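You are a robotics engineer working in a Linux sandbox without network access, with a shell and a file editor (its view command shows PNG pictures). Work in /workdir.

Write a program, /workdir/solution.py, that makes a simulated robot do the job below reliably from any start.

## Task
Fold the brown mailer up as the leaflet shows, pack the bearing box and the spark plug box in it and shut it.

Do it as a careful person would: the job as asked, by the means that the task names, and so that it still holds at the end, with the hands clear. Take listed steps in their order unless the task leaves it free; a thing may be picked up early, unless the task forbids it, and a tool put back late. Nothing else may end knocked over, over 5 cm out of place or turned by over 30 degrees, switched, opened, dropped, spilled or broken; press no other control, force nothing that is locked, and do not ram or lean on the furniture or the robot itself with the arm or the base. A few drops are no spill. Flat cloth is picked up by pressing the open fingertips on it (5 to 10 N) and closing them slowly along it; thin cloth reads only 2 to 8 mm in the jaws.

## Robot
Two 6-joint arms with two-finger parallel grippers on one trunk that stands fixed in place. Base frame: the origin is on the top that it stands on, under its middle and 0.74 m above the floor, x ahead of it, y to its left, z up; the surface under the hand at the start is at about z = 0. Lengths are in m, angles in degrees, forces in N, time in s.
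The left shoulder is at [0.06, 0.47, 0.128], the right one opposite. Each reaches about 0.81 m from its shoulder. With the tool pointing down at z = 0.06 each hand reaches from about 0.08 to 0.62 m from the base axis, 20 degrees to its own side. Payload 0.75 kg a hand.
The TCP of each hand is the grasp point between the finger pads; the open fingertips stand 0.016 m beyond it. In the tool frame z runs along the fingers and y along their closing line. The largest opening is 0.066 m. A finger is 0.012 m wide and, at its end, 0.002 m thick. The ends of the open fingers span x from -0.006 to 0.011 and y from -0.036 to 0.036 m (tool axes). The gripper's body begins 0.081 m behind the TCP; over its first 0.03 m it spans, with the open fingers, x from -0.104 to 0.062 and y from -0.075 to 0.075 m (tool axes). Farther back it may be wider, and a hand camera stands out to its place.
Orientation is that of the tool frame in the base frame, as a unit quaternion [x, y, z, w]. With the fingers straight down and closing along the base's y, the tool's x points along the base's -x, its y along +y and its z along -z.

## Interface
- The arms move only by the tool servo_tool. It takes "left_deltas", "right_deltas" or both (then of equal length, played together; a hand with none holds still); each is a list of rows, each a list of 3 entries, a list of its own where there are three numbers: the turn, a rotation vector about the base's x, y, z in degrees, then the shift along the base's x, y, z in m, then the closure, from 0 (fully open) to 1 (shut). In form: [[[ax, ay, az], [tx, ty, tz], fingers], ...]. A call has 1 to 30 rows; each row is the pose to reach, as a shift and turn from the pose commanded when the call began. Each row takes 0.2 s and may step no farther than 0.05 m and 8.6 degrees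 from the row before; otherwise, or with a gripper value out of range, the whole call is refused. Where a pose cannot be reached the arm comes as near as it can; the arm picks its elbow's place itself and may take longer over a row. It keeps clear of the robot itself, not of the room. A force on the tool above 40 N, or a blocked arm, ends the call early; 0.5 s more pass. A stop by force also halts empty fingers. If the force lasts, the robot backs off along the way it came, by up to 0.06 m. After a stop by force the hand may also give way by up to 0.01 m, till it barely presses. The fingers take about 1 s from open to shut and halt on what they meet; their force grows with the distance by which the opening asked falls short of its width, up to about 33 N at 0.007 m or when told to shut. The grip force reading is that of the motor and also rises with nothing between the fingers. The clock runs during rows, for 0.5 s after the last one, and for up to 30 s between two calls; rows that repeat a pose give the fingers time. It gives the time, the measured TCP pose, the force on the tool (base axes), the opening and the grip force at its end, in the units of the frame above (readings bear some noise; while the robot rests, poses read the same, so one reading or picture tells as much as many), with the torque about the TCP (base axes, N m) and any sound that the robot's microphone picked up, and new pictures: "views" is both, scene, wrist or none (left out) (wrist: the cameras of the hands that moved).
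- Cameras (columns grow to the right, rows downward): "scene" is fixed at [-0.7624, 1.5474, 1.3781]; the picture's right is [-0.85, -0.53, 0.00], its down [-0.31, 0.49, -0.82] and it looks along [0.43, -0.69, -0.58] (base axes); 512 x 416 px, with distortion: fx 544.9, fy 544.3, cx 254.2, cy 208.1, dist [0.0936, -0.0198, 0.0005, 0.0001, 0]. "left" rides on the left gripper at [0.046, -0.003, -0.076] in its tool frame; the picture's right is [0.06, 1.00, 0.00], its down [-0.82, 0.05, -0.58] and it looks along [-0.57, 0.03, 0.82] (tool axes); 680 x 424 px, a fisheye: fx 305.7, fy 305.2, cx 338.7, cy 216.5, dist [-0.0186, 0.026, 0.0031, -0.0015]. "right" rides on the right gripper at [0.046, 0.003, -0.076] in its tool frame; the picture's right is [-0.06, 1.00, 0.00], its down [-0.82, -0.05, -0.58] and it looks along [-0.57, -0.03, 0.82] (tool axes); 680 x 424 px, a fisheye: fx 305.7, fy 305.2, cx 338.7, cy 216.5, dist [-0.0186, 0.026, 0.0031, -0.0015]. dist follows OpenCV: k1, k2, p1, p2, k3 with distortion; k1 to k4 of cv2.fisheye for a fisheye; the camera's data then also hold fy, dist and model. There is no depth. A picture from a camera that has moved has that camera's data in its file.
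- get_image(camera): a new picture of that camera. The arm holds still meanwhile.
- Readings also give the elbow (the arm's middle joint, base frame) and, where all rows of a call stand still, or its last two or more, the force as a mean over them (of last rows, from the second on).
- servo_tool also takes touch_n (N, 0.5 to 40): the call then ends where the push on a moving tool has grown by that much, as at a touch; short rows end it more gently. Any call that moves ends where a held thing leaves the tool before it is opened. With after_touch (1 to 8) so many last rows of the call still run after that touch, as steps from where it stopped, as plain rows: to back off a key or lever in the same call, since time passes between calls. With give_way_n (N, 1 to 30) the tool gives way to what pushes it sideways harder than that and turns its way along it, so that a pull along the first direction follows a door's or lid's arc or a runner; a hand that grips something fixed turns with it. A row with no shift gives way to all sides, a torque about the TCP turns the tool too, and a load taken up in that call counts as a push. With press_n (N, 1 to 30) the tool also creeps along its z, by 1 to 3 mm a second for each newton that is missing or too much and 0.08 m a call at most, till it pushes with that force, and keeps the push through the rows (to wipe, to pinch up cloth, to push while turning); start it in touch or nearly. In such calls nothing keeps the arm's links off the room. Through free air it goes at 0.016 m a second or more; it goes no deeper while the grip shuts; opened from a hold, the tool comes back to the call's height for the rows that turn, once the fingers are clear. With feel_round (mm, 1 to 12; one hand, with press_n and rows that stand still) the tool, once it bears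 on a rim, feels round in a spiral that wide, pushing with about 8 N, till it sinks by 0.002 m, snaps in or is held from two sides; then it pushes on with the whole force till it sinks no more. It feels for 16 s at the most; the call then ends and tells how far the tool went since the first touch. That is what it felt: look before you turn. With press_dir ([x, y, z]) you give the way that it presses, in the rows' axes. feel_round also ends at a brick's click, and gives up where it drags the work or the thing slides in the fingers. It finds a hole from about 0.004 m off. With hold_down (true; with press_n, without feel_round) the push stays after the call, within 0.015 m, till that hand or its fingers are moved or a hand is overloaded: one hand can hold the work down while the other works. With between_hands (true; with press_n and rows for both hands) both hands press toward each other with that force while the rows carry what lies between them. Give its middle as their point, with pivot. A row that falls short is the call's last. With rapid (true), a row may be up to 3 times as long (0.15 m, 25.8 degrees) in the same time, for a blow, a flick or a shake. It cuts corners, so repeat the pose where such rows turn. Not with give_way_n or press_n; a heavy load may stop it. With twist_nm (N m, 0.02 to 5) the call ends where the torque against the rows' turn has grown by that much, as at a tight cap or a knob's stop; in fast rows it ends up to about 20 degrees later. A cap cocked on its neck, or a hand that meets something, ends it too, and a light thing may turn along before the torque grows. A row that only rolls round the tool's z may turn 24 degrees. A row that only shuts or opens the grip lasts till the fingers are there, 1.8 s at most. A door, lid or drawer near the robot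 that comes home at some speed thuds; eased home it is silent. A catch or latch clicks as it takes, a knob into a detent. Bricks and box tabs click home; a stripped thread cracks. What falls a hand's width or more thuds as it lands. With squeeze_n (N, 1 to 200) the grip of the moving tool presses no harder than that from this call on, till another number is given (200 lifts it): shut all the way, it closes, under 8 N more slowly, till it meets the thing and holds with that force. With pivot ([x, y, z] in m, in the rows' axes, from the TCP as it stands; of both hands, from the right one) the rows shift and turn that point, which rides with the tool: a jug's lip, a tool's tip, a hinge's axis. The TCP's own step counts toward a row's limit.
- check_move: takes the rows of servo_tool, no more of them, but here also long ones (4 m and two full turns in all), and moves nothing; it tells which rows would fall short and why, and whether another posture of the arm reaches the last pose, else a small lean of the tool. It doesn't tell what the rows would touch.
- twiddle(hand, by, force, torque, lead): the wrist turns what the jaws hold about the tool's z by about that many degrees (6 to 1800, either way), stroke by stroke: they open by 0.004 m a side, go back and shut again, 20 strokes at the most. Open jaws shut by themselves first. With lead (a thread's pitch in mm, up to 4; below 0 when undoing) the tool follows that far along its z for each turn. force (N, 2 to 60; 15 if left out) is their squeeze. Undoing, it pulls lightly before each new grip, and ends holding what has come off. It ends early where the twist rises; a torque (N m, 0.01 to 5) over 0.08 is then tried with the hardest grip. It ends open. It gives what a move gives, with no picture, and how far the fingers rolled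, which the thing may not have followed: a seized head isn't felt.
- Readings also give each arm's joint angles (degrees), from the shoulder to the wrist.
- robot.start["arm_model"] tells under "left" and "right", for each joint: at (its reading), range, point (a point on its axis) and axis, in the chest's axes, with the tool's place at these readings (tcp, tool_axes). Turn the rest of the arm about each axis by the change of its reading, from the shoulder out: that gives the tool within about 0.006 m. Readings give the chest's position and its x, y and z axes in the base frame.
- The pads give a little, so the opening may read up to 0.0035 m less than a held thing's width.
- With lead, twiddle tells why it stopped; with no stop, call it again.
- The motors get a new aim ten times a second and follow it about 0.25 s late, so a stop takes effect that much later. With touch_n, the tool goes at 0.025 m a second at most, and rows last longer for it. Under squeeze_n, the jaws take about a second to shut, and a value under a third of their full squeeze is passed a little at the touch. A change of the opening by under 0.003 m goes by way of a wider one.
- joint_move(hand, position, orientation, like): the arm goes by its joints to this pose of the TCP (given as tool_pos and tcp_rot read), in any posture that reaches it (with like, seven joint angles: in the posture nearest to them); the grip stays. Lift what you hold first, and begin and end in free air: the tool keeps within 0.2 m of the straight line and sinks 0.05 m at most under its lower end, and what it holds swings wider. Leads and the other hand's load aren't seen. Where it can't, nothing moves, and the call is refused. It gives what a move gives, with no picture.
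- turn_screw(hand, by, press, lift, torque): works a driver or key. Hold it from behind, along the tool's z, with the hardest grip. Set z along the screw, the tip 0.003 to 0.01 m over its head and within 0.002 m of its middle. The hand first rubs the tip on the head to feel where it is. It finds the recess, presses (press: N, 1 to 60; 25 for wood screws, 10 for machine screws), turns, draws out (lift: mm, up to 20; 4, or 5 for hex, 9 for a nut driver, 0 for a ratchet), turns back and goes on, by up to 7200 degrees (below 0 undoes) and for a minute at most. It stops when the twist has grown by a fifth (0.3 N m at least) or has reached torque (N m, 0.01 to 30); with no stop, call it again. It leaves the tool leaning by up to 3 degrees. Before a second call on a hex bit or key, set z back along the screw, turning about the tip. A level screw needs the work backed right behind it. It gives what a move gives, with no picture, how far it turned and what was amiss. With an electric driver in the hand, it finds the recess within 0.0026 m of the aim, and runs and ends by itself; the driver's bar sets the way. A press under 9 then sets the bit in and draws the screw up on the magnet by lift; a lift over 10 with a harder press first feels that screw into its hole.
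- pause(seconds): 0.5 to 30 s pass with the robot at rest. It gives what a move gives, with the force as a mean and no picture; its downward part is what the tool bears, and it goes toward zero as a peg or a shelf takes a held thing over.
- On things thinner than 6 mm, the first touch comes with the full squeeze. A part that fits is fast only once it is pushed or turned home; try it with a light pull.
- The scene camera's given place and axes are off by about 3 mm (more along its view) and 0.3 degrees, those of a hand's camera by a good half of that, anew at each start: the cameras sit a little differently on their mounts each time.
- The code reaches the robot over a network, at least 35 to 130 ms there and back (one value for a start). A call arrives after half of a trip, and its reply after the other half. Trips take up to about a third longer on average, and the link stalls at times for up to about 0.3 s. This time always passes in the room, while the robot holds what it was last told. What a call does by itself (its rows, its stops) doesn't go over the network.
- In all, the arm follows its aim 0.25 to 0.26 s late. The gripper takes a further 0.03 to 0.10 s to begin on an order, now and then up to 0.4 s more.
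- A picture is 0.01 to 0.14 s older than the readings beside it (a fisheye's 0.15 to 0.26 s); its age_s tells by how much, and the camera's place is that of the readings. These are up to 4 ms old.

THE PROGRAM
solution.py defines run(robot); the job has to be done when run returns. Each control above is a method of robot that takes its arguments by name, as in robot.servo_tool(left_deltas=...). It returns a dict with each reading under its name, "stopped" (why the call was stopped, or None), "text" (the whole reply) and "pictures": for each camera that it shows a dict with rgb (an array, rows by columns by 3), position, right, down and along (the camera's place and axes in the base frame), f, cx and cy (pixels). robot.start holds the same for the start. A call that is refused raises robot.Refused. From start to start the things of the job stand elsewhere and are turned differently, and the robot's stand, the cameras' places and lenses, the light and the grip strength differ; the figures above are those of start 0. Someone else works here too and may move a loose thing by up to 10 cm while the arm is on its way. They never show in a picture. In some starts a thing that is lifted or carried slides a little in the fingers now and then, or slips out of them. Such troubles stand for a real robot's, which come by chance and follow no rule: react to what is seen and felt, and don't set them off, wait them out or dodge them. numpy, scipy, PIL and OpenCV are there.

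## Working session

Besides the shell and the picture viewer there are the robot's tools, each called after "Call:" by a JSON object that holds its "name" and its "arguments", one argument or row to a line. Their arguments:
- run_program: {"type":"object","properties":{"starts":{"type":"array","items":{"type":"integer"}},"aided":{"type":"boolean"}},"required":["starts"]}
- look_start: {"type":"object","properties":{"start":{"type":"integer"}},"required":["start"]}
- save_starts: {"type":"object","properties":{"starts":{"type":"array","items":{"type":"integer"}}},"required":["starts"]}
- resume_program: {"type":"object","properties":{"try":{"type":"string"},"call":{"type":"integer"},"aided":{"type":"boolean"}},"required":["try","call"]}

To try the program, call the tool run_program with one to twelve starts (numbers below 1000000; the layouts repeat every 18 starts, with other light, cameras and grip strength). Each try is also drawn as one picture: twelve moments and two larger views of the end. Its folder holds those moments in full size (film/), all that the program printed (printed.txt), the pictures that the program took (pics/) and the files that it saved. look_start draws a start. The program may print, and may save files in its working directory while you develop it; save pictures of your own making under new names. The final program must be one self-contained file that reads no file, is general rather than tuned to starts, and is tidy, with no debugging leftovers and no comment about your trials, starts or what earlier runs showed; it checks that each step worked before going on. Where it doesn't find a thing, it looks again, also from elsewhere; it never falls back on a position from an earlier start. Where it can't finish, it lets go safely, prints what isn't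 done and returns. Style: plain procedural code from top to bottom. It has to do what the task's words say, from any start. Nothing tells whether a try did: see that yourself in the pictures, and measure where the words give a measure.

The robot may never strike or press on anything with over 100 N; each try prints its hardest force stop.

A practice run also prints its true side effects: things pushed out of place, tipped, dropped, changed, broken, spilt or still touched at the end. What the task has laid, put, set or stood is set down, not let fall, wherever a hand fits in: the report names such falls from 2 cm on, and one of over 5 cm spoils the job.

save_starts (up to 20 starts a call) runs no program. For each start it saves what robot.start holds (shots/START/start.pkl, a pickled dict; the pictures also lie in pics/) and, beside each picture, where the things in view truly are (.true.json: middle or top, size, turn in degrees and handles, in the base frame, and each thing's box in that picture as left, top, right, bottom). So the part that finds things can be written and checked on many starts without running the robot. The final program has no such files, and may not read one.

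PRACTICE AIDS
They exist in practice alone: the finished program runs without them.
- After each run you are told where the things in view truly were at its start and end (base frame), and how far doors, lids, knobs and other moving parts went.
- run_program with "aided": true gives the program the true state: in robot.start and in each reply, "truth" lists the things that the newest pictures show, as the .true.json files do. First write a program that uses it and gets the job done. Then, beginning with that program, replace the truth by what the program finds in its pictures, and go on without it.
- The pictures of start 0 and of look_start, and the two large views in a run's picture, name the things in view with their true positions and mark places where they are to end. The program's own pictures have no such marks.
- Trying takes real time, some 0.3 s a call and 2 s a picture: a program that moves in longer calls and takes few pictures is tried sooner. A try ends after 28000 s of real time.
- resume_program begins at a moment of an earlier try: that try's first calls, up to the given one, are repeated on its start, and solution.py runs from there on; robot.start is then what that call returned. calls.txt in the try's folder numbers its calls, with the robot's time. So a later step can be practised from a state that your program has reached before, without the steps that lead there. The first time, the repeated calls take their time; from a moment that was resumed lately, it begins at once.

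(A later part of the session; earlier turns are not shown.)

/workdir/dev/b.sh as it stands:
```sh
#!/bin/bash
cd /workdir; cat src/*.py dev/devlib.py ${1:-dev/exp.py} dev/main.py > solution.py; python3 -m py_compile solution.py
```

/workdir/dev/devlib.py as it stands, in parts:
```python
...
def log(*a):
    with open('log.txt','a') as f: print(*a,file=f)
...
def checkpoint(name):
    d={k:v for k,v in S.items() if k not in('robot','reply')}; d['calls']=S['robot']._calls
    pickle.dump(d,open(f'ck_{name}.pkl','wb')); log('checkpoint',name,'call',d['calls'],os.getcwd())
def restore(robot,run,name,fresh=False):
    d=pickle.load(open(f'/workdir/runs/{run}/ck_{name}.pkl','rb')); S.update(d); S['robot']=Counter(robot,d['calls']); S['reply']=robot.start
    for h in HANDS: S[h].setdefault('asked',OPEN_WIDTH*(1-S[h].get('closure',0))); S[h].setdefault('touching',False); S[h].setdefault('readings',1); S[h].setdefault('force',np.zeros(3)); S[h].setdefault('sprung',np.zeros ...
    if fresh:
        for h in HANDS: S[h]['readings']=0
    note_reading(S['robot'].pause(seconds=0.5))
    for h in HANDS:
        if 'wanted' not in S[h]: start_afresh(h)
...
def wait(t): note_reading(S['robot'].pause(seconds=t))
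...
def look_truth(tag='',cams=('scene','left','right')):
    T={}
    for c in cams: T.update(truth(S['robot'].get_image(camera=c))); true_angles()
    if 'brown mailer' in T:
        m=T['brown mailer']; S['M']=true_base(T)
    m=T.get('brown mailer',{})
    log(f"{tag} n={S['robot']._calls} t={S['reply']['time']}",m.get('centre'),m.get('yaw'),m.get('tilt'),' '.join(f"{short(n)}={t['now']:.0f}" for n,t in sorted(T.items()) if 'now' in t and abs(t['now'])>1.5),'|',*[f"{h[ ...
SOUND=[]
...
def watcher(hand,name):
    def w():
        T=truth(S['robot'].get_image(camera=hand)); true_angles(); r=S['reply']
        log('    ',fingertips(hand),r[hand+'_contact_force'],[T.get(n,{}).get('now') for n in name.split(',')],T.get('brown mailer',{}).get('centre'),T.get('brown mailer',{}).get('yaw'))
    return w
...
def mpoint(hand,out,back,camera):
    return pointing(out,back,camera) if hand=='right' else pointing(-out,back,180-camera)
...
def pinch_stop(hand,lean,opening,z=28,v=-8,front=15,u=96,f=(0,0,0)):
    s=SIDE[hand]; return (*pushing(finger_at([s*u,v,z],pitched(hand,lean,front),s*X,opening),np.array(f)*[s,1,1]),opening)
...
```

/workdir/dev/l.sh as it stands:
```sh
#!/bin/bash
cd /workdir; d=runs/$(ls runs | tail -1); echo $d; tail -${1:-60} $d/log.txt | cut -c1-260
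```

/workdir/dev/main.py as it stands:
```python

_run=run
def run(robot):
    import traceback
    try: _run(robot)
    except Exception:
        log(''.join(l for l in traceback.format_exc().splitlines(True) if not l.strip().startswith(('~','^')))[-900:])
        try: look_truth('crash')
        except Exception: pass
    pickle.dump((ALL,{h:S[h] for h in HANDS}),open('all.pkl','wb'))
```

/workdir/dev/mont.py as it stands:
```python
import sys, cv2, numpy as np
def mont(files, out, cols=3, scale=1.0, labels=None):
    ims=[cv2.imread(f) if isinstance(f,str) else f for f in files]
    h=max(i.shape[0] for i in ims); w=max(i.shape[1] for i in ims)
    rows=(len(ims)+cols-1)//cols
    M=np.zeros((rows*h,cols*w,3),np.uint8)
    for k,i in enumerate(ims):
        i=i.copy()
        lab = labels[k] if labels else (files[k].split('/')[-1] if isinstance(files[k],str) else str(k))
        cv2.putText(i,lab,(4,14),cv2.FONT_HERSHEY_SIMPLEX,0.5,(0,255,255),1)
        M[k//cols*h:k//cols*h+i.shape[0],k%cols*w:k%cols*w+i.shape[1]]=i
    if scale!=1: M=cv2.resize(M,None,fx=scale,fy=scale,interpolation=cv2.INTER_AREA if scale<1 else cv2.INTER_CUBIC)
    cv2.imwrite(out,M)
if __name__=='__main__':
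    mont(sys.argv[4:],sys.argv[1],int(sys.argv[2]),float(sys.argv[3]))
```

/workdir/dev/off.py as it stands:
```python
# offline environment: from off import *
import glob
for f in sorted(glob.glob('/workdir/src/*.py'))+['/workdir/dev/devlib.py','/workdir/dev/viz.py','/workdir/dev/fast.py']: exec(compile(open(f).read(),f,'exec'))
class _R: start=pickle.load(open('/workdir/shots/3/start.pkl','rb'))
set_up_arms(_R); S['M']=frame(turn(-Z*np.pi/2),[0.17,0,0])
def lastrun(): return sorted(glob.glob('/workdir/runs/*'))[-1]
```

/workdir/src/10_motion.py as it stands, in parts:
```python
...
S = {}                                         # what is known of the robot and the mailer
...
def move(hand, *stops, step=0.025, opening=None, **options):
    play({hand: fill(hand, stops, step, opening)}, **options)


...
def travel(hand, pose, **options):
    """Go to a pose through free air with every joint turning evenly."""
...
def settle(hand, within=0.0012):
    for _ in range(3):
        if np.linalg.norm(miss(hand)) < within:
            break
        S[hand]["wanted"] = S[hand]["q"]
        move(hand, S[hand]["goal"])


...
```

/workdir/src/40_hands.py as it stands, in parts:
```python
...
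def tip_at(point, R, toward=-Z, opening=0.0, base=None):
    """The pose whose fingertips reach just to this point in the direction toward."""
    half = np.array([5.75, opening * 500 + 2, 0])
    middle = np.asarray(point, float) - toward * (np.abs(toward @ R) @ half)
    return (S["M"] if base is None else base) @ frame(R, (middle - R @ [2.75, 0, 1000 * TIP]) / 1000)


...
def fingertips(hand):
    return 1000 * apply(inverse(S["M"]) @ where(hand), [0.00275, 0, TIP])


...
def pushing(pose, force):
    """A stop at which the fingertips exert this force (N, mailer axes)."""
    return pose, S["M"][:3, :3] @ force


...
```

```bash
cd /workdir && dev/l.sh 70; tail -3 runs/053_start7/calls.txt | cut -c1-150
```

```text
runs/054_start7
     [91.1 -5.7 77.2] [-3.3, -5.1, -2.8] [89.8, 69.6, 108.3, 84.3, 84.0] [0.252, 0.004, 0.002] -94.0
          []
     [91.7 -7.  68.1] [-3.0, -4.3, -0.4] [89.8, 69.6, 108.3, 84.3, 84.0] [0.252, 0.004, 0.002] -94.0
         3 []
     [91.9 -6.5 66.5] [1.6, 2.5, 10.8] [89.8, 70.1, 107.8, 84.3, 84.0] [0.252, 0.004, 0.002] -94.0
         10 []
     [92.2 -6.7 66.1] [-0.2, -2.5, 19.5] [89.8, 70.3, 107.6, 84.3, 84.0] [0.252, 0.004, 0.002] -94.0
         16 []
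     [92.  -6.6 66.1] [1.9, 0.9, 29.8] [89.8, 70.4, 107.4, 84.3, 84.0] [0.252, 0.004, 0.002] -94.0
         22 []
Traceback (most recent call last):
  File "solution.py", line 636, in run
    try: _run(robot)
  File "solution.py", line 628, in run
    move(h,at(z,f),step=0.002,rest=4); W(f)
  File "solution.py", line 229, in move
    play({hand: fill(hand, stops, step, opening)}, **options)
  File "solution.py", line 207, in play
    raise Failed(reply["stopped"] or short[0])
<run_path>.Failed: stopped in row 4 (right hand): the force on the tool passed its limit at 42 N (the readings are from after the stop); the commanded pose is now the measured one

crash n=487 t=861.3 [0.25, 0.004, 0.002] -94.0 0 bw=84 fw=84 lfe=100 lid=12 rbe=90 rfe=90 riw=108 row=90 rwt=70 | l:[ 0.2 -1.1  1.4] r:[0. 0. 0.]
478 828.7 s get_image
479 828.8 s get_image
480 828.8 s get_image
```

```bash
cd /workdir && cat > dev/exp.py <<'E'
def run(robot):
    restore(robot,'053_start7','c',True)
    h='right'; s=1; o='left'
    W0=watcher(h,f'{h} outer wall,{h} wall top,{h} inner wall,front wall,back wall')
    def W(t=''): W0(); log('        ',t,SOUND,[l for l in S['reply']['text'].splitlines() if not l.startswith(('left','right','chest','time'))])
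    R=mpoint(h,-3,-14,150)
    def at(z,f=0,u=84): return pushing(tip_at((u*s,-10,z),R),-Z*f)
    move(h,at(110)[0],opening=0); move(h,at(76),step=0.008); settle(h); W()
    for z,f in ((69,3),(68,10),(67,16),(66,22)):
        move(h,at(z,f),step=0.002,rest=4); W(f)
    wait(5)
    move(h,at(70),at(80),step=0.003); W()
    move(h,at(130),step=0.015); look_truth('free'); wait(20); look_truth('later'); checkpoint('c')
E
cd dev && python3 dry.py && cd .. && dev/b.sh
```

```text
(no output)
```

Call:
{"name": "resume_program", "arguments": {
  "try": "runs/053_start7",
  "call": 480,
  "aided": true
}}

```text
start 7: the program ran to its end; ended at 879 s after 25 calls; force stops 0; side effects: none; picture: runs/055_start7/film.png
truly, at the start (base frame, m): brown mailer middle [0.175, 0.055, 0.002], turned 107.0 degrees; bearing box middle [0.296, 0.347, 0.009], turned -43.0 degrees; brown mailer inside top [0.171, 0.053, 0.003], turned 107.0 degrees; spark plug box middle [0.167, -0.367, 0.011], turned 121.0 degrees; brown mailer left front ear middle [0.291, -0.03, 0.002], turned to -0.0 degrees (shut 90.0, open 0.0); brown mailer left wall top middle [0.222, -0.098, 0.002], turned to 0.0 degrees (shut 90.0, open 0.0); brown mailer left inner wall middle [0.232, -0.131, 0.002], turned to 0.0 degrees (shut 90.0, open 0.0); brown mailer left outer wall middle [0.211, -0.065, 0.002], turned to -0.0 degrees (shut 90.0, open 0.0); brown mailer right front ear middle [0.224, 0.19, 0.002], turned to -0.0 degrees (shut 90.0, open 0.0); brown mailer front wall middle [0.259, 0.08, 0.002], turned to 0.0 degrees (shut 90.0, open 0.0); brown mailer left back ear middle [0.126, -0.081, 0.002], turned to 0.0 degrees (shut 90.0, open 0.0); brown mailer right wall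 top middle [0.128, 0.207, 0.002], turned to 0.0 degrees (shut 90.0, open 0.0); brown mailer right outer wall middle [0.138, 0.174, 0.002], turned to -0.0 degrees (shut 90.0, open 0.0); brown mailer right inner wall middle [0.118, 0.24, 0.002], turned to 0.0 degrees (shut 90.0, open 0.0); brown mailer back wall middle [0.09, 0.029, 0.002], turned to -0.0 degrees (shut 90.0, open 0.0); brown mailer left lid wing middle [0.038, -0.097, 0.002], turned to 0.0 degrees (shut 90.0, open 0.0)
truly, at the end (base frame, m): brown mailer middle [0.252, 0.004, 0.002], turned -94.0 degrees; bearing box middle [0.296, 0.347, 0.009], turned -43.0 degrees; brown mailer inside top [0.256, 0.004, 0.003], turned -94.0 degrees; spark plug box middle [0.167, -0.367, 0.011], turned 121.0 degrees; brown mailer right lid wing middle [0.301, -0.105, 0.119], turned to 0.8 degrees (shut 90.0, open 0.0); brown mailer right wall top middle [0.246, -0.086, 0.066], turned to 69.9 degrees (shut 90.0, open 0.0); brown mailer right inner wall middle [0.246, -0.082, 0.036], turned to 107.8 degrees (shut 90.0, open 0.0); brown mailer right front ear middle [0.212, -0.084, 0.034], turned to 89.5 degrees (shut 90.0, open 0.0); brown mailer right outer wall middle [0.246, -0.089, 0.033], turned to 89.7 degrees (shut 90.0, open 0.0); brown mailer lid middle [0.309, 0.0, 0.119], turned to 11.6 degrees (shut 90.0, open 0.0); brown mailer tuck flap middle [0.3, 0.001, 0.201], turned to -0.4 degrees (shut 90.0, open 0.0); brown mailer right back ear middle [0.28, -0.088, 0.034], turned to 89.5 degrees (shut 90.0, open 0.0); brown mailer front wall middle [0.193, 0.008, 0.033], turned to 84.3 degrees (shut 90.0, open 0.0); brown mailer back wall middle [0.312, 0.0, 0.033], turned to 84.4 degrees (shut 90.0, open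 0.0); brown mailer left inner wall middle [0.265, 0.198, 0.002], turned to -0.1 degrees (shut 90.0, open 0.0); brown mailer left lid wing middle [0.313, 0.105, 0.119], turned to 7.2 degrees (shut 90.0, open 0.0)
truly, parts that move: brown mailer left front ear turns from 90 (shut) to 0 (open) degrees: -0 at the start, -0 to 100.1 on the way, 100.1 at the end; brown mailer left wall top turns from 90 (shut) to 0 (open) degrees: 0 at the start, 0 to 0 on the way, 0 at the end; brown mailer left inner wall turns from 90 (shut) to 0 (open) degrees: 0 at the start, -0.1 to 0 on the way, -0.1 at the end; brown mailer left outer wall turns from 90 (shut) to 0 (open) degrees: -0 at the start, -0 to -0 on the way, -0 at the end; brown mailer right front ear turns from 90 (shut) to 0 (open) degrees: -0 at the start, -0 to 89.5 on the way, 89.5 at the end; brown mailer front wall turns from 90 (shut) to 0 (open) degrees: 0 at the start, 0 to 84.3 on the way, 84.3 at the end; brown mailer left back ear turns from 90 (shut) to 0 (open) degrees: 0 at the start, 0 to 81.8 on the way, 81.8 at the end; brown mailer right wall top turns from 90 (shut) to 0 (open) degrees: 0 at the start, 0 to 70.5 on the way, 69.9 at the end
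```

```bash
cd /workdir && dev/l.sh 70; python3 dev/mont.py view/a.png 2 1.4 $(ls runs/055_start7/pics/*right.png | sed -n '1p;5p')
```

```text
runs/055_start7
     [83.7 -9.3 77. ] [0.0, 0.4, 0.2] [89.8, 69.6, 108.5, 84.3, 84.4] [0.252, 0.005, 0.002] -94.0
          [] []
     [ 86.6 -10.5  67.1] [-0.9, -2.6, 0.7] [89.8, 69.8, 108.3, 84.3, 84.4] [0.252, 0.004, 0.002] -94.0
         3 [] []
     [ 86.5 -10.8  66.7] [-1.9, -5.5, 7.3] [89.8, 70.0, 108.0, 84.3, 84.4] [0.252, 0.004, 0.002] -94.0
         10 [] []
     [ 86.5 -11.   66.1] [-1.9, -3.5, 18.6] [89.8, 70.2, 107.8, 84.3, 84.4] [0.252, 0.004, 0.002] -94.0
         16 [] []
     [ 86.6 -10.7  66.1] [1.0, 3.7, 28.8] [89.7, 70.5, 107.4, 84.3, 84.4] [0.252, 0.004, 0.002] -94.0
         22 [] []
     [ 83.5 -10.5  76.8] [4.0, 14.0, 0.9] [89.7, 69.9, 107.8, 84.3, 84.4] [0.252, 0.004, 0.002] -94.0
          [] []
free n=487 t=857.9 [0.252, 0.004, 0.002] -94.0 0 bw=84 fw=84 lfe=100 llw=7 lid=12 rbe=90 rfe=90 riw=108 row=90 rwt=70 | l:[ 0.2 -1.1  1.5] r:[-0.6  0.9 -5.4]
later n=491 t=878.7 [0.252, 0.004, 0.002] -94.0 0 bw=84 fw=84 llw=7 lid=12 rbe=90 rfe=90 riw=108 row=90 rwt=70 | l:[ 0.2 -1.1  1.5] r:[ 0.2  1.1 -2.9]
checkpoint c call 491 /workdir/runs/055_start7
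```

View /workdir/view/a.png

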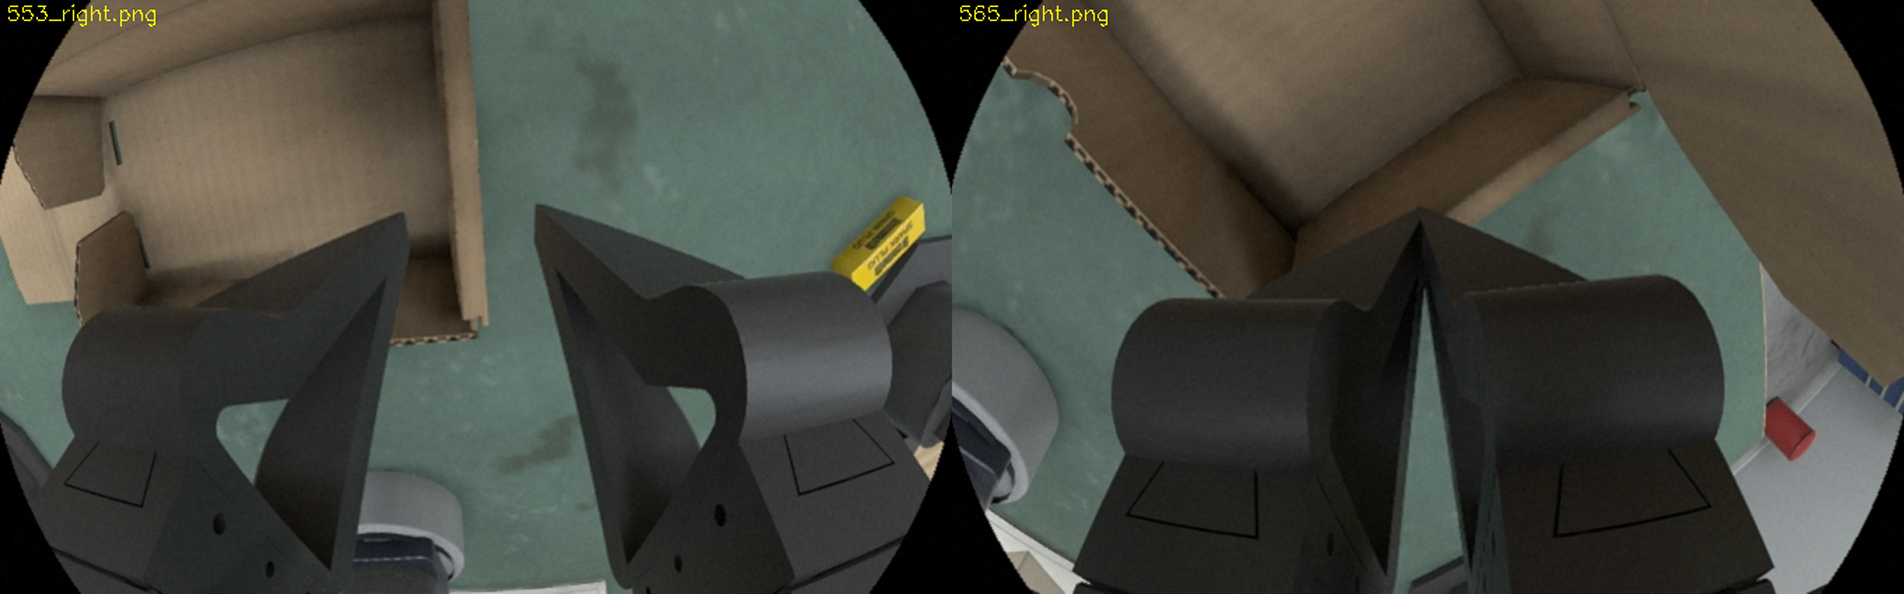

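```bash
cd /workdir && python3 - <<'E'
import pickle,glob
keys={}
for f in sorted(glob.glob('runs/0[2-5]*/all.pkl')):
    A,_=pickle.load(open(f,'rb'))
    for c,k,kw,o in A:
        for l in o.get('text','').splitlines():
            n=l.split(':')[0][:40]
            if not n.startswith(('left_','right_','chest','time','stopped in')): keys.setdefault(n,[]).append((f[5:8],c,l[:150]))
for n,v in keys.items(): print(n,len(v),v[-1])
E
grep -ril click runs/05[1-5]*/*.txt
```

```text
taken 601 ('055', 491, 'taken')
left joints allow a turn about the tool' 312 ('051', 449, "left joints allow a turn about the tool's z of: [170.0, -170.0]")
right joints allow a turn about the tool 609 ('055', 484, "right joints allow a turn about the tool's z of: [330.0, -10.0]")
stops so far 7 ('054', 484, 'stops so far: 1, the hardest at 42 N')
```

```bash
cd /workdir && cat > dev/exp.py <<'E'
def run(robot):
    restore(robot,'053_start7','c',True)
    h='right'; s=1; o='left'
    W0=watcher(h,f'{h} outer wall,{h} wall top,{h} inner wall,front wall,back wall')
    def W(t=''): W0(); log('        ',t,SOUND,S['reply'][h+'_opening']*1000,S['reply'][h+'_finger_force'],fingertips(o),[l for l in S['reply']['text'].splitlines() if not l.startswith(('left','right','chest','time'))])
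    def C(z,lean,op,f=3,u=96): 
        st=pinch_stop(h,lean,max(op,0.008),z=z,v=-15,front=8,u=u,f=(0,0,-f)); return (*st[:2],op)
    move(h,C(70,0,0.024,0,102),C(14,0,0.024,0,102),step=0.008); settle(h); W()
    for n in (3,5,8,12):
        move(h,C(14,0,0.011,0,96)[0],opening=0,rest=8,squeeze_n=n); W(n)
        move(h,S[h]['goal'],opening=0.02,rest=4); W('open')
    move(h,C(100,0,0.02,0,100),step=0.01,squeeze_n=200)
    R=mpoint(h,15,-14,150)
    def at(z,f=0,u=85): return pushing(tip_at((u*s,-25,z),R),-Z*f)
    move(h,at(110)[0],opening=0); move(h,at(76),step=0.008); settle(h)
    RL=mpoint(o,42,-12,90)
    def lt(u,z,f=0): return pushing(tip_at((u,5,z),RL,X),X*f)
    travel(o,lt(0,110)[0],opening=0); move(o,lt(50,25),lt(72,16),step=0.008); settle(o)
    move(h,at(69,3),at(67,16),step=0.002,rest=4); W('press')
    for u,f in ((82,2),(84,5),(85,9),(86,13)):
        move(o,lt(u,16,f),step=0.002,rest=4); W(f)
    move(o,lt(72,16),lt(50,25),lt(0,110),step=0.008); W('off')
    move(h,at(70),at(80),step=0.003); W()
    move(h,at(130),step=0.015); look_truth('free'); checkpoint('c')
E
cd dev && python3 dry.py && cd .. && dev/b.sh
```

```text
r run 8 finger-1/fw:10@100 [  70   20  102   -9   56 -100]
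r run 10 finger+1/rfe:-4@100 finger+1/row:-2@100 finger+1/fw:10@100 [  70   20  102   -9   56 -100]
r run 11 finger-1/fw:10@100 [  70   20  102   -9   56 -100]
r run 10 finger+1/rfe:-4@100 finger+1/row:-2@100 finger+1/fw:10@100 [  70   20  102   -9   56 -100]
r run 11 finger-1/fw:10@100 [  70   20  102   -9   56 -100]
r run 10 finger+1/rfe:-4@100 finger+1/row:-2@100 finger+1/fw:10@100 [  70   20  102   -9   56 -100]
r run 11 finger-1/fw:10@100 [  70   20  102   -9   56 -100]
r run 10 finger+1/rfe:-4@100 finger+1/row:-2@100 finger+1/fw:10@100 [  70   20  102   -9   56 -100]
r run 11 finger-1/fw:10@100 [  70   20  102   -9   56 -100]
l run 18 cam/tf:-1@97 cam/lid:0@100 cam/llw:5@100 [  62    8  112   34   23 -146]
l run 18 cam/tf:-1@6 rail/lfe:-1@81 cam/lid:0@6 q5=12 [  67   28  102   49   12 -159]
r run 19 root-1/*rail:5@11 [  73    7  113  -14   44 -155]
l run 21 rail/*root-1:-1@100 motor/fw:7@20 cam/lid:8@20 q5=13 [  68   29   99   44   13 -153]
l run 21 rail/*root-1:-3@100 motor/fw:7@100 cam/lid:8@100 q5=13 [  68   29   99   43   13 -152]
l run 21 rail/*root-1:-4@100 motor/fw:7@100 cam/lid:8@50 q5=13 [  68   30   99   42   13 -151]
l run 21 rail/*root-1:-4@100 motor/fw:7@50 cam/lid:8@50 q5=13 [  68   30   98   42   13 -150]
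l run 22 rail/*root-1:-2@5 cam/tf:-1@100 rail/lfe:-1@43 q5=13 [  62    8  112   35   23 -147]
```

```bash
cd /workdir; ls; ls dev src; wc -l src/*.py dev/*.py; cat dev/b.sh dev/l.sh dev/p.sh
```

```text
__pycache__
dev
pics
runs
shots
solution.py
src
start0
view
dev:
__pycache__
avg.png
b.sh
c.py
cal3.pkl
cam.py
devlib.py
dry.py
exp.py
fast.py
flat.py
k.py
kin.py
l.sh
main.py
mont.py
off.py
p.sh
t1.py
t10.py
t11.py
t12.py
t13.py
t14.py
t15.py
t16.py
t2.py
t3.py
t4.py
t5.py
t6.py
t7.py
t8.py
t9.py
viz.py

src:
10_motion.py
20_mailer.py
40_hands.py
50_job.py
  270 src/10_motion.py
   49 src/20_mailer.py
  126 src/40_hands.py
   58 src/50_job.py
    8 dev/c.py
   44 dev/cam.py
  115 dev/devlib.py
   41 dev/dry.py
   24 dev/exp.py
   54 dev/fast.py
   43 dev/flat.py
    9 dev/k.py
   16 dev/kin.py
   10 dev/main.py
   15 dev/mont.py
    6 dev/off.py
   22 dev/t1.py
    8 dev/t10.py
   25 dev/t11.py
   19 dev/t12.py
   12 dev/t13.py
   19 dev/t14.py
   13 dev/t15.py
   11 dev/t16.py
   29 dev/t2.py
   16 dev/t3.py
   13 dev/t4.py
   15 dev/t5.py
    5 dev/t6.py
   16 dev/t7.py
   21 dev/t8.py
    8 dev/t9.py
   78 dev/viz.py
 1218 total
#!/bin/bash
cd /workdir; cat src/*.py dev/devlib.py ${1:-dev/exp.py} dev/main.py > solution.py; python3 -m py_compile solution.py
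#!/bin/bash
cd /workdir; d=runs/$(ls runs | tail -1); echo $d; tail -${1:-60} $d/log.txt | cut -c1-260
#!/bin/bash
# last N pictures of the last run
cd /workdir; d=runs/$(ls runs | tail -1); python3 dev/mont.py view/a.png ${2:-2} ${3:-1} $(ls $d/pics/*${4}.png | tail -${1:-4})
```

```bash
cd /workdir; cat src/10_motion.py
```

```text
import numpy as np
import cv2
from scipy.ndimage import map_coordinates
from scipy.spatial.transform import Rotation

HANDS = ("left", "right")
JOINTS = [0, 1, 3, 4, 5, 6]                    # the third listed joint is rigid
FRICTION = np.radians([0.1, 0.7, 0.52, 0.2, 0.26, 0.2])      # half width of each joint's dead band
SOFTNESS = np.radians([0.37, 0.33, 0.23, 0.65, 0.65, 0.65])    # how far each joint gives for 1 N m
SAG = 0.35                                     # the share of its weight that an arm leaves to its joints' springs
OPEN_WIDTH = 0.066
TIP = 0.016                                    # fingertips beyond the TCP
X, Y, Z = np.eye(3)

S = {}                                         # what is known of the robot and the mailer


class Failed(Exception):
    """A step of the job could not be done."""


# ---------------------------------------------------------------- geometry

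def unit(v):
    v = np.asarray(v, float)
    return v / np.linalg.norm(v)


def turn(vector):
    return cv2.Rodrigues(np.asarray(vector, float))[0]


def turn_vector(R):
    return Rotation.from_matrix(R).as_rotvec()


def frame(R=np.eye(3), p=(0, 0, 0)):
    T = np.eye(4)
    T[:3, :3], T[:3, 3] = R, p
    return T


def inverse(T):
    return frame(T[:3, :3].T, -T[:3, :3].T @ T[:3, 3])


def apply(T, points):
    return np.asarray(points, float) @ T[:3, :3].T + T[:3, 3]


def hinge(axis, point, angle):
    R = turn(np.asarray(axis) * angle)
    return frame(R, point - R @ point)


def nudge(six):
    return frame(turn(six[:3]), six[3:])


def blend(A, B, t):
    """The pose part of the way from A to B, with the fingertips on a straight line."""
    R = turn(turn_vector(B[:3, :3] @ A[:3, :3].T) * t) @ A[:3, :3]
    tip = (1 - t) * apply(A, Z * TIP) + t * apply(B, Z * TIP)
    return frame(R, tip - R @ Z * TIP)


# ---------------------------------------------------------------- the arms

def forward(arm, q):
    """The tool's pose at joint angles q, and the joints' points and axes."""
    T, points, axes = np.eye(4), [], []
    for axis, point, angle in zip(arm["axes"], arm["points"], q - arm["at"]):
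        points.append(apply(T, point))
        axes.append(T[:3, :3] @ axis)
        T = T @ hinge(axis, point, angle)
    return T @ arm["tool"], np.array(points), np.array(axes)


def jacobian(T, points, axes):
    return np.vstack([np.cross(axes, T[:3, 3] - points).T, axes.T])


def weight_torques(T, points, axes):
    torques = np.zeros(6)
    for mass, place, count in ((0.8, 0.33 * points[1] + 0.67 * points[2], 2),
                               (0.75, 0.45 * points[2] + 0.55 * points[4], 3), (0.8, apply(T, -0.11 * Z), 6)):
        torques[:count] += (np.cross(axes, place - points) @ Z)[:count] * -9.81 * mass
    return torques


def solve_joints(arm, goal, q, calm=0.0):
    """Joint angles near q for the pose goal, and by how much (m) they miss it.
    With calm, the tool leans a little off rather than spin the forearm where the wrist is straight."""
    weight, begin = np.array([1, 1, 1, 0.1, 0.1, 0.1]), q
    stay = np.diag([0, 0, 0, calm, 0, 0]) ** 2
    tip = frame(p=Z * TIP)
    for _ in range(40):
        T, points, axes = forward(arm, q)
        T = T @ tip
        error = np.r_[(goal @ tip)[:3, 3] - T[:3, 3], turn_vector(goal[:3, :3] @ T[:3, :3].T)] * weight
        J = jacobian(T, points, axes) * weight[:, None]
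        step = np.linalg.solve(J.T @ J + stay + 1e-6 * np.eye(6), J.T @ error + stay @ (begin - q))
        if np.abs(step).max() < 2e-5:
            break
        q = np.clip(q + step * min(1, 0.3 / np.abs(step).max()), *arm["limits"])
    return q, max(np.linalg.norm(error[:3]), np.linalg.norm(error[3:]) / 4)


def read_pose(reply, hand):
    return frame(Rotation.from_quat(reply[hand + "_tcp_rot"]).as_matrix(), reply[hand + "_tool_pos"])


def note_reading(reply):
    """Keep each arm's joint angles, and in free air the aim that they lag behind, which the force tells."""
    S["reply"] = reply
    for hand in HANDS:
        arm = S[hand]
        q = np.radians(reply[hand + "_joint angles"])[JOINTS]
        arm["q"] = q = (q + solve_joints(arm, read_pose(reply, hand), q)[0]) / 2
        T, points, axes = forward(arm, q)
        torques = np.cross(axes, points[4] - points) @ reply[hand + "_contact_force"]
        torques[3:] = axes[3:] @ reply[hand + "_wrist_torque"]
        if not arm["touching"] and (np.abs(SOFTNESS * torques)[1:3] < 1.6 * FRICTION[1:3]).all():
            arm["readings"] += 1
            seen = q - SOFTNESS * (torques + SAG * weight_torques(T, points, axes))
            arm["aim"] = arm["aim"] + (seen - arm["aim"]) / min(arm["readings"], 7)
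        arm["opening"] = reply[hand + "_opening"]


def set_up_arms(robot):
    S["robot"] = robot
    chest = np.array(robot.start["chest position"])
    for hand in HANDS:
        model = robot.start["arm_model"][hand]
        tool = Rotation.from_matrix(np.array(model["tool_axes"]).T).as_matrix()
        limits = np.radians(model["range"])[JOINTS]
        limits[1, 0] = np.radians(-30)          # farther back the elbow may meet a wall
        S[hand] = dict(at=np.radians(model["at"])[JOINTS], points=np.array(model["point"])[JOINTS] + chest,
                       axes=np.array([unit(model["axis"][j]) for j in JOINTS]),
                       tool=frame(tool, model["tcp"] + chest), limits=(limits[:, 0] + 0.02, limits[:, 1] - 0.02),
                       offset=np.zeros(6), asked=OPEN_WIDTH, touching=False, readings=0,
                       aim=np.radians(model["at"])[JOINTS])
    note_reading(robot.start)
    for hand in HANDS:
        start_afresh(hand)


def where(hand):
    """The tool's true pose: the read joint angles with their calibrated offsets."""
    arm = S[hand]
    return forward(arm, arm["q"] + arm["offset"])[0]


def start_afresh(hand):
    S[hand].update(goal=where(hand), force=np.zeros(3), wanted=S[hand]["q"], sprung=np.zeros(6))


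def closure_for(opening):
    return float(np.clip(1 - opening / OPEN_WIDTH, 0, 1))


def plan_rows(hand, path):
    """Joint aims that bring the fingertips along a path of (pose, force that they exert).
    The aims lead by the joints' dead bands and by as much as the joints give under the force."""
    arm = S[hand]
    q, sprung, lead, aims = arm["wanted"], arm["sprung"], np.zeros(6), []
    for pose, force, _ in path:
        before = q + sprung
        true_q, short = solve_joints(arm, pose, q + arm["offset"], calm=0.015)
        if short > 0.004:
            raise Failed(f"the {hand} hand cannot reach {pose[:3, 3].round(3)}")
        T, points, axes = forward(arm, true_q)
        sag = SOFTNESS * SAG * weight_torques(T, points, axes)
        q, sprung = true_q - arm["offset"], SOFTNESS * (np.cross(axes, apply(pose, Z * TIP) - points) @ force)
        pace = np.clip((q + sprung - before) / 0.0012, -1, 1)
        lead += np.abs(pace) * (np.sign(pace) * FRICTION - lead)
        aims.append(q + sprung - sag + lead)
    return aims + [aims[-1], aims[-1] - lead], dict(goal=pose, force=force, wanted=q, sprung=sprung)


def play(paths, touching=False, rest=0, **options):
    """Play the path of each hand in paths, one row for each of its points."""
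    plans = {hand: plan_rows(hand, path) for hand, path in paths.items()}
    count = max(len(aims) for aims, _ in plans.values()) + rest
    for part in np.array_split(np.arange(count), int(np.ceil(count / 30))):
        rows = {}
        for hand, (aims, _) in plans.items():
            arm, path = S[hand], paths[hand]
            begin = forward(arm, arm["aim"])[0]
            rows[hand + "_deltas"] = []
            for k in part:
                opening = path[min(k, len(path) - 1)][2]
                if abs(opening - arm["asked"]) > 0.0032 or k >= len(path) - 1:
                    arm["asked"] = opening
                T = forward(arm, aims[min(k, len(aims) - 1)])[0]
                rows[hand + "_deltas"].append([np.degrees(turn_vector(T[:3, :3] @ begin[:3, :3].T)).tolist(),
                                               (T[:3, 3] - begin[:3, 3]).tolist(), closure_for(arm["asked"])])
            arm["aim"] = aims[min(part[-1], len(aims) - 1)]
            arm["touching"] = touching or path[min(part[-1], len(path) - 1)][1].any()
        reply = S["robot"].servo_tool(**rows, **{"views": "none", **options})
        note_reading(reply)
        short = [f"{key}: {reply[key]}" for key in reply if "out of reach" in key]
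        if reply["stopped"] or short:
            for hand in paths:
                S[hand].update(aim=S[hand]["q"], readings=0)
                start_afresh(hand)
            raise Failed(reply["stopped"] or short[0])
    for hand, (_, end) in plans.items():
        S[hand].update(end)


def fill(hand, stops, step, opening=None):
    """A path through stops, spaced by about step (m) or a matching turn.
    A stop is a pose, with the force that the fingertips exert there and the opening if these are given."""
    last, path = (S[hand]["goal"], S[hand]["force"], S[hand]["asked"] if opening is None else opening), []
    for stop in stops:
        stop = stop if isinstance(stop, tuple) else (stop, np.zeros(3))
        stop = (*stop, last[2])[:3]
        shift = np.linalg.norm(apply(stop[0], Z * TIP) - apply(last[0], Z * TIP))
        angle = np.degrees(np.linalg.norm(turn_vector(stop[0][:3, :3] @ last[0][:3, :3].T)))
        count = int(max(shift / step, angle / min(6.0, 2 + 300 * step), np.linalg.norm(stop[1] - last[1]) / 3) + 0.999) or 1
        path += [(blend(last[0], stop[0], t), last[1] * (1 - t) + stop[1] * t, last[2] * (1 - t) + stop[2] * t)
                 for t in np.arange(1, count + 1) / count]
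        last = stop
    return path


def move(hand, *stops, step=0.025, opening=None, **options):
    play({hand: fill(hand, stops, step, opening)}, **options)


def posture(hand, pose):
    """The true joint angles for a pose with the elbow and the wrist bent the usual way."""
    arm = S[hand]
    bearing = (pose[:3, 3] - arm["points"][0])[:2]
    home = (arm["tool"][:3, 3] - arm["points"][0])[:2]
    swing = (np.arctan2(*bearing[::-1]) - np.arctan2(*home[::-1])) * arm["axes"][0][2] + arm["at"][0]
    found = [solve_joints(arm, pose, np.array([swing, 0.3, 1.9, 0, 0.8, roll])) for roll in (0, -2.1, 2.1)]
    return min(found, key=lambda option: option[1] + 0.002 * (option[0][4] < 0) + 1e-4 * abs(option[0][3]))


def travel(hand, pose, **options):
    """Go to a pose through free air with every joint turning evenly."""
    arm = S[hand]
    begin, (end, short) = arm["wanted"] + arm["offset"], posture(hand, pose)
    if short > 0.002:
        raise Failed(f"the {hand} hand cannot reach {pose[:3, 3].round(3)}")
    ways = np.linspace(begin, end, int(np.abs(end - begin).max() / 0.07) + 2)
    move(hand, *[forward(arm, q)[0] for q in ways[1:]], step=0.04, **options)


def miss(hand):
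    """Where the fingertips are, from where they should be."""
    return apply(where(hand), Z * TIP) - apply(S[hand]["goal"], Z * TIP)


def settle(hand, within=0.0012):
    for _ in range(3):
        if np.linalg.norm(miss(hand)) < within:
            break
        S[hand]["wanted"] = S[hand]["q"]
        move(hand, S[hand]["goal"])


def tool_pose(point, along, camera_side, grasp=(0, 0, TIP)):
    """The tool pointing along, its camera toward camera_side, and its point grasp at point."""
    z = unit(along)
    x = unit(camera_side - z * np.dot(camera_side, z))
    R = np.column_stack([x, np.cross(z, x), z])
    return frame(R, point - R @ grasp)
```

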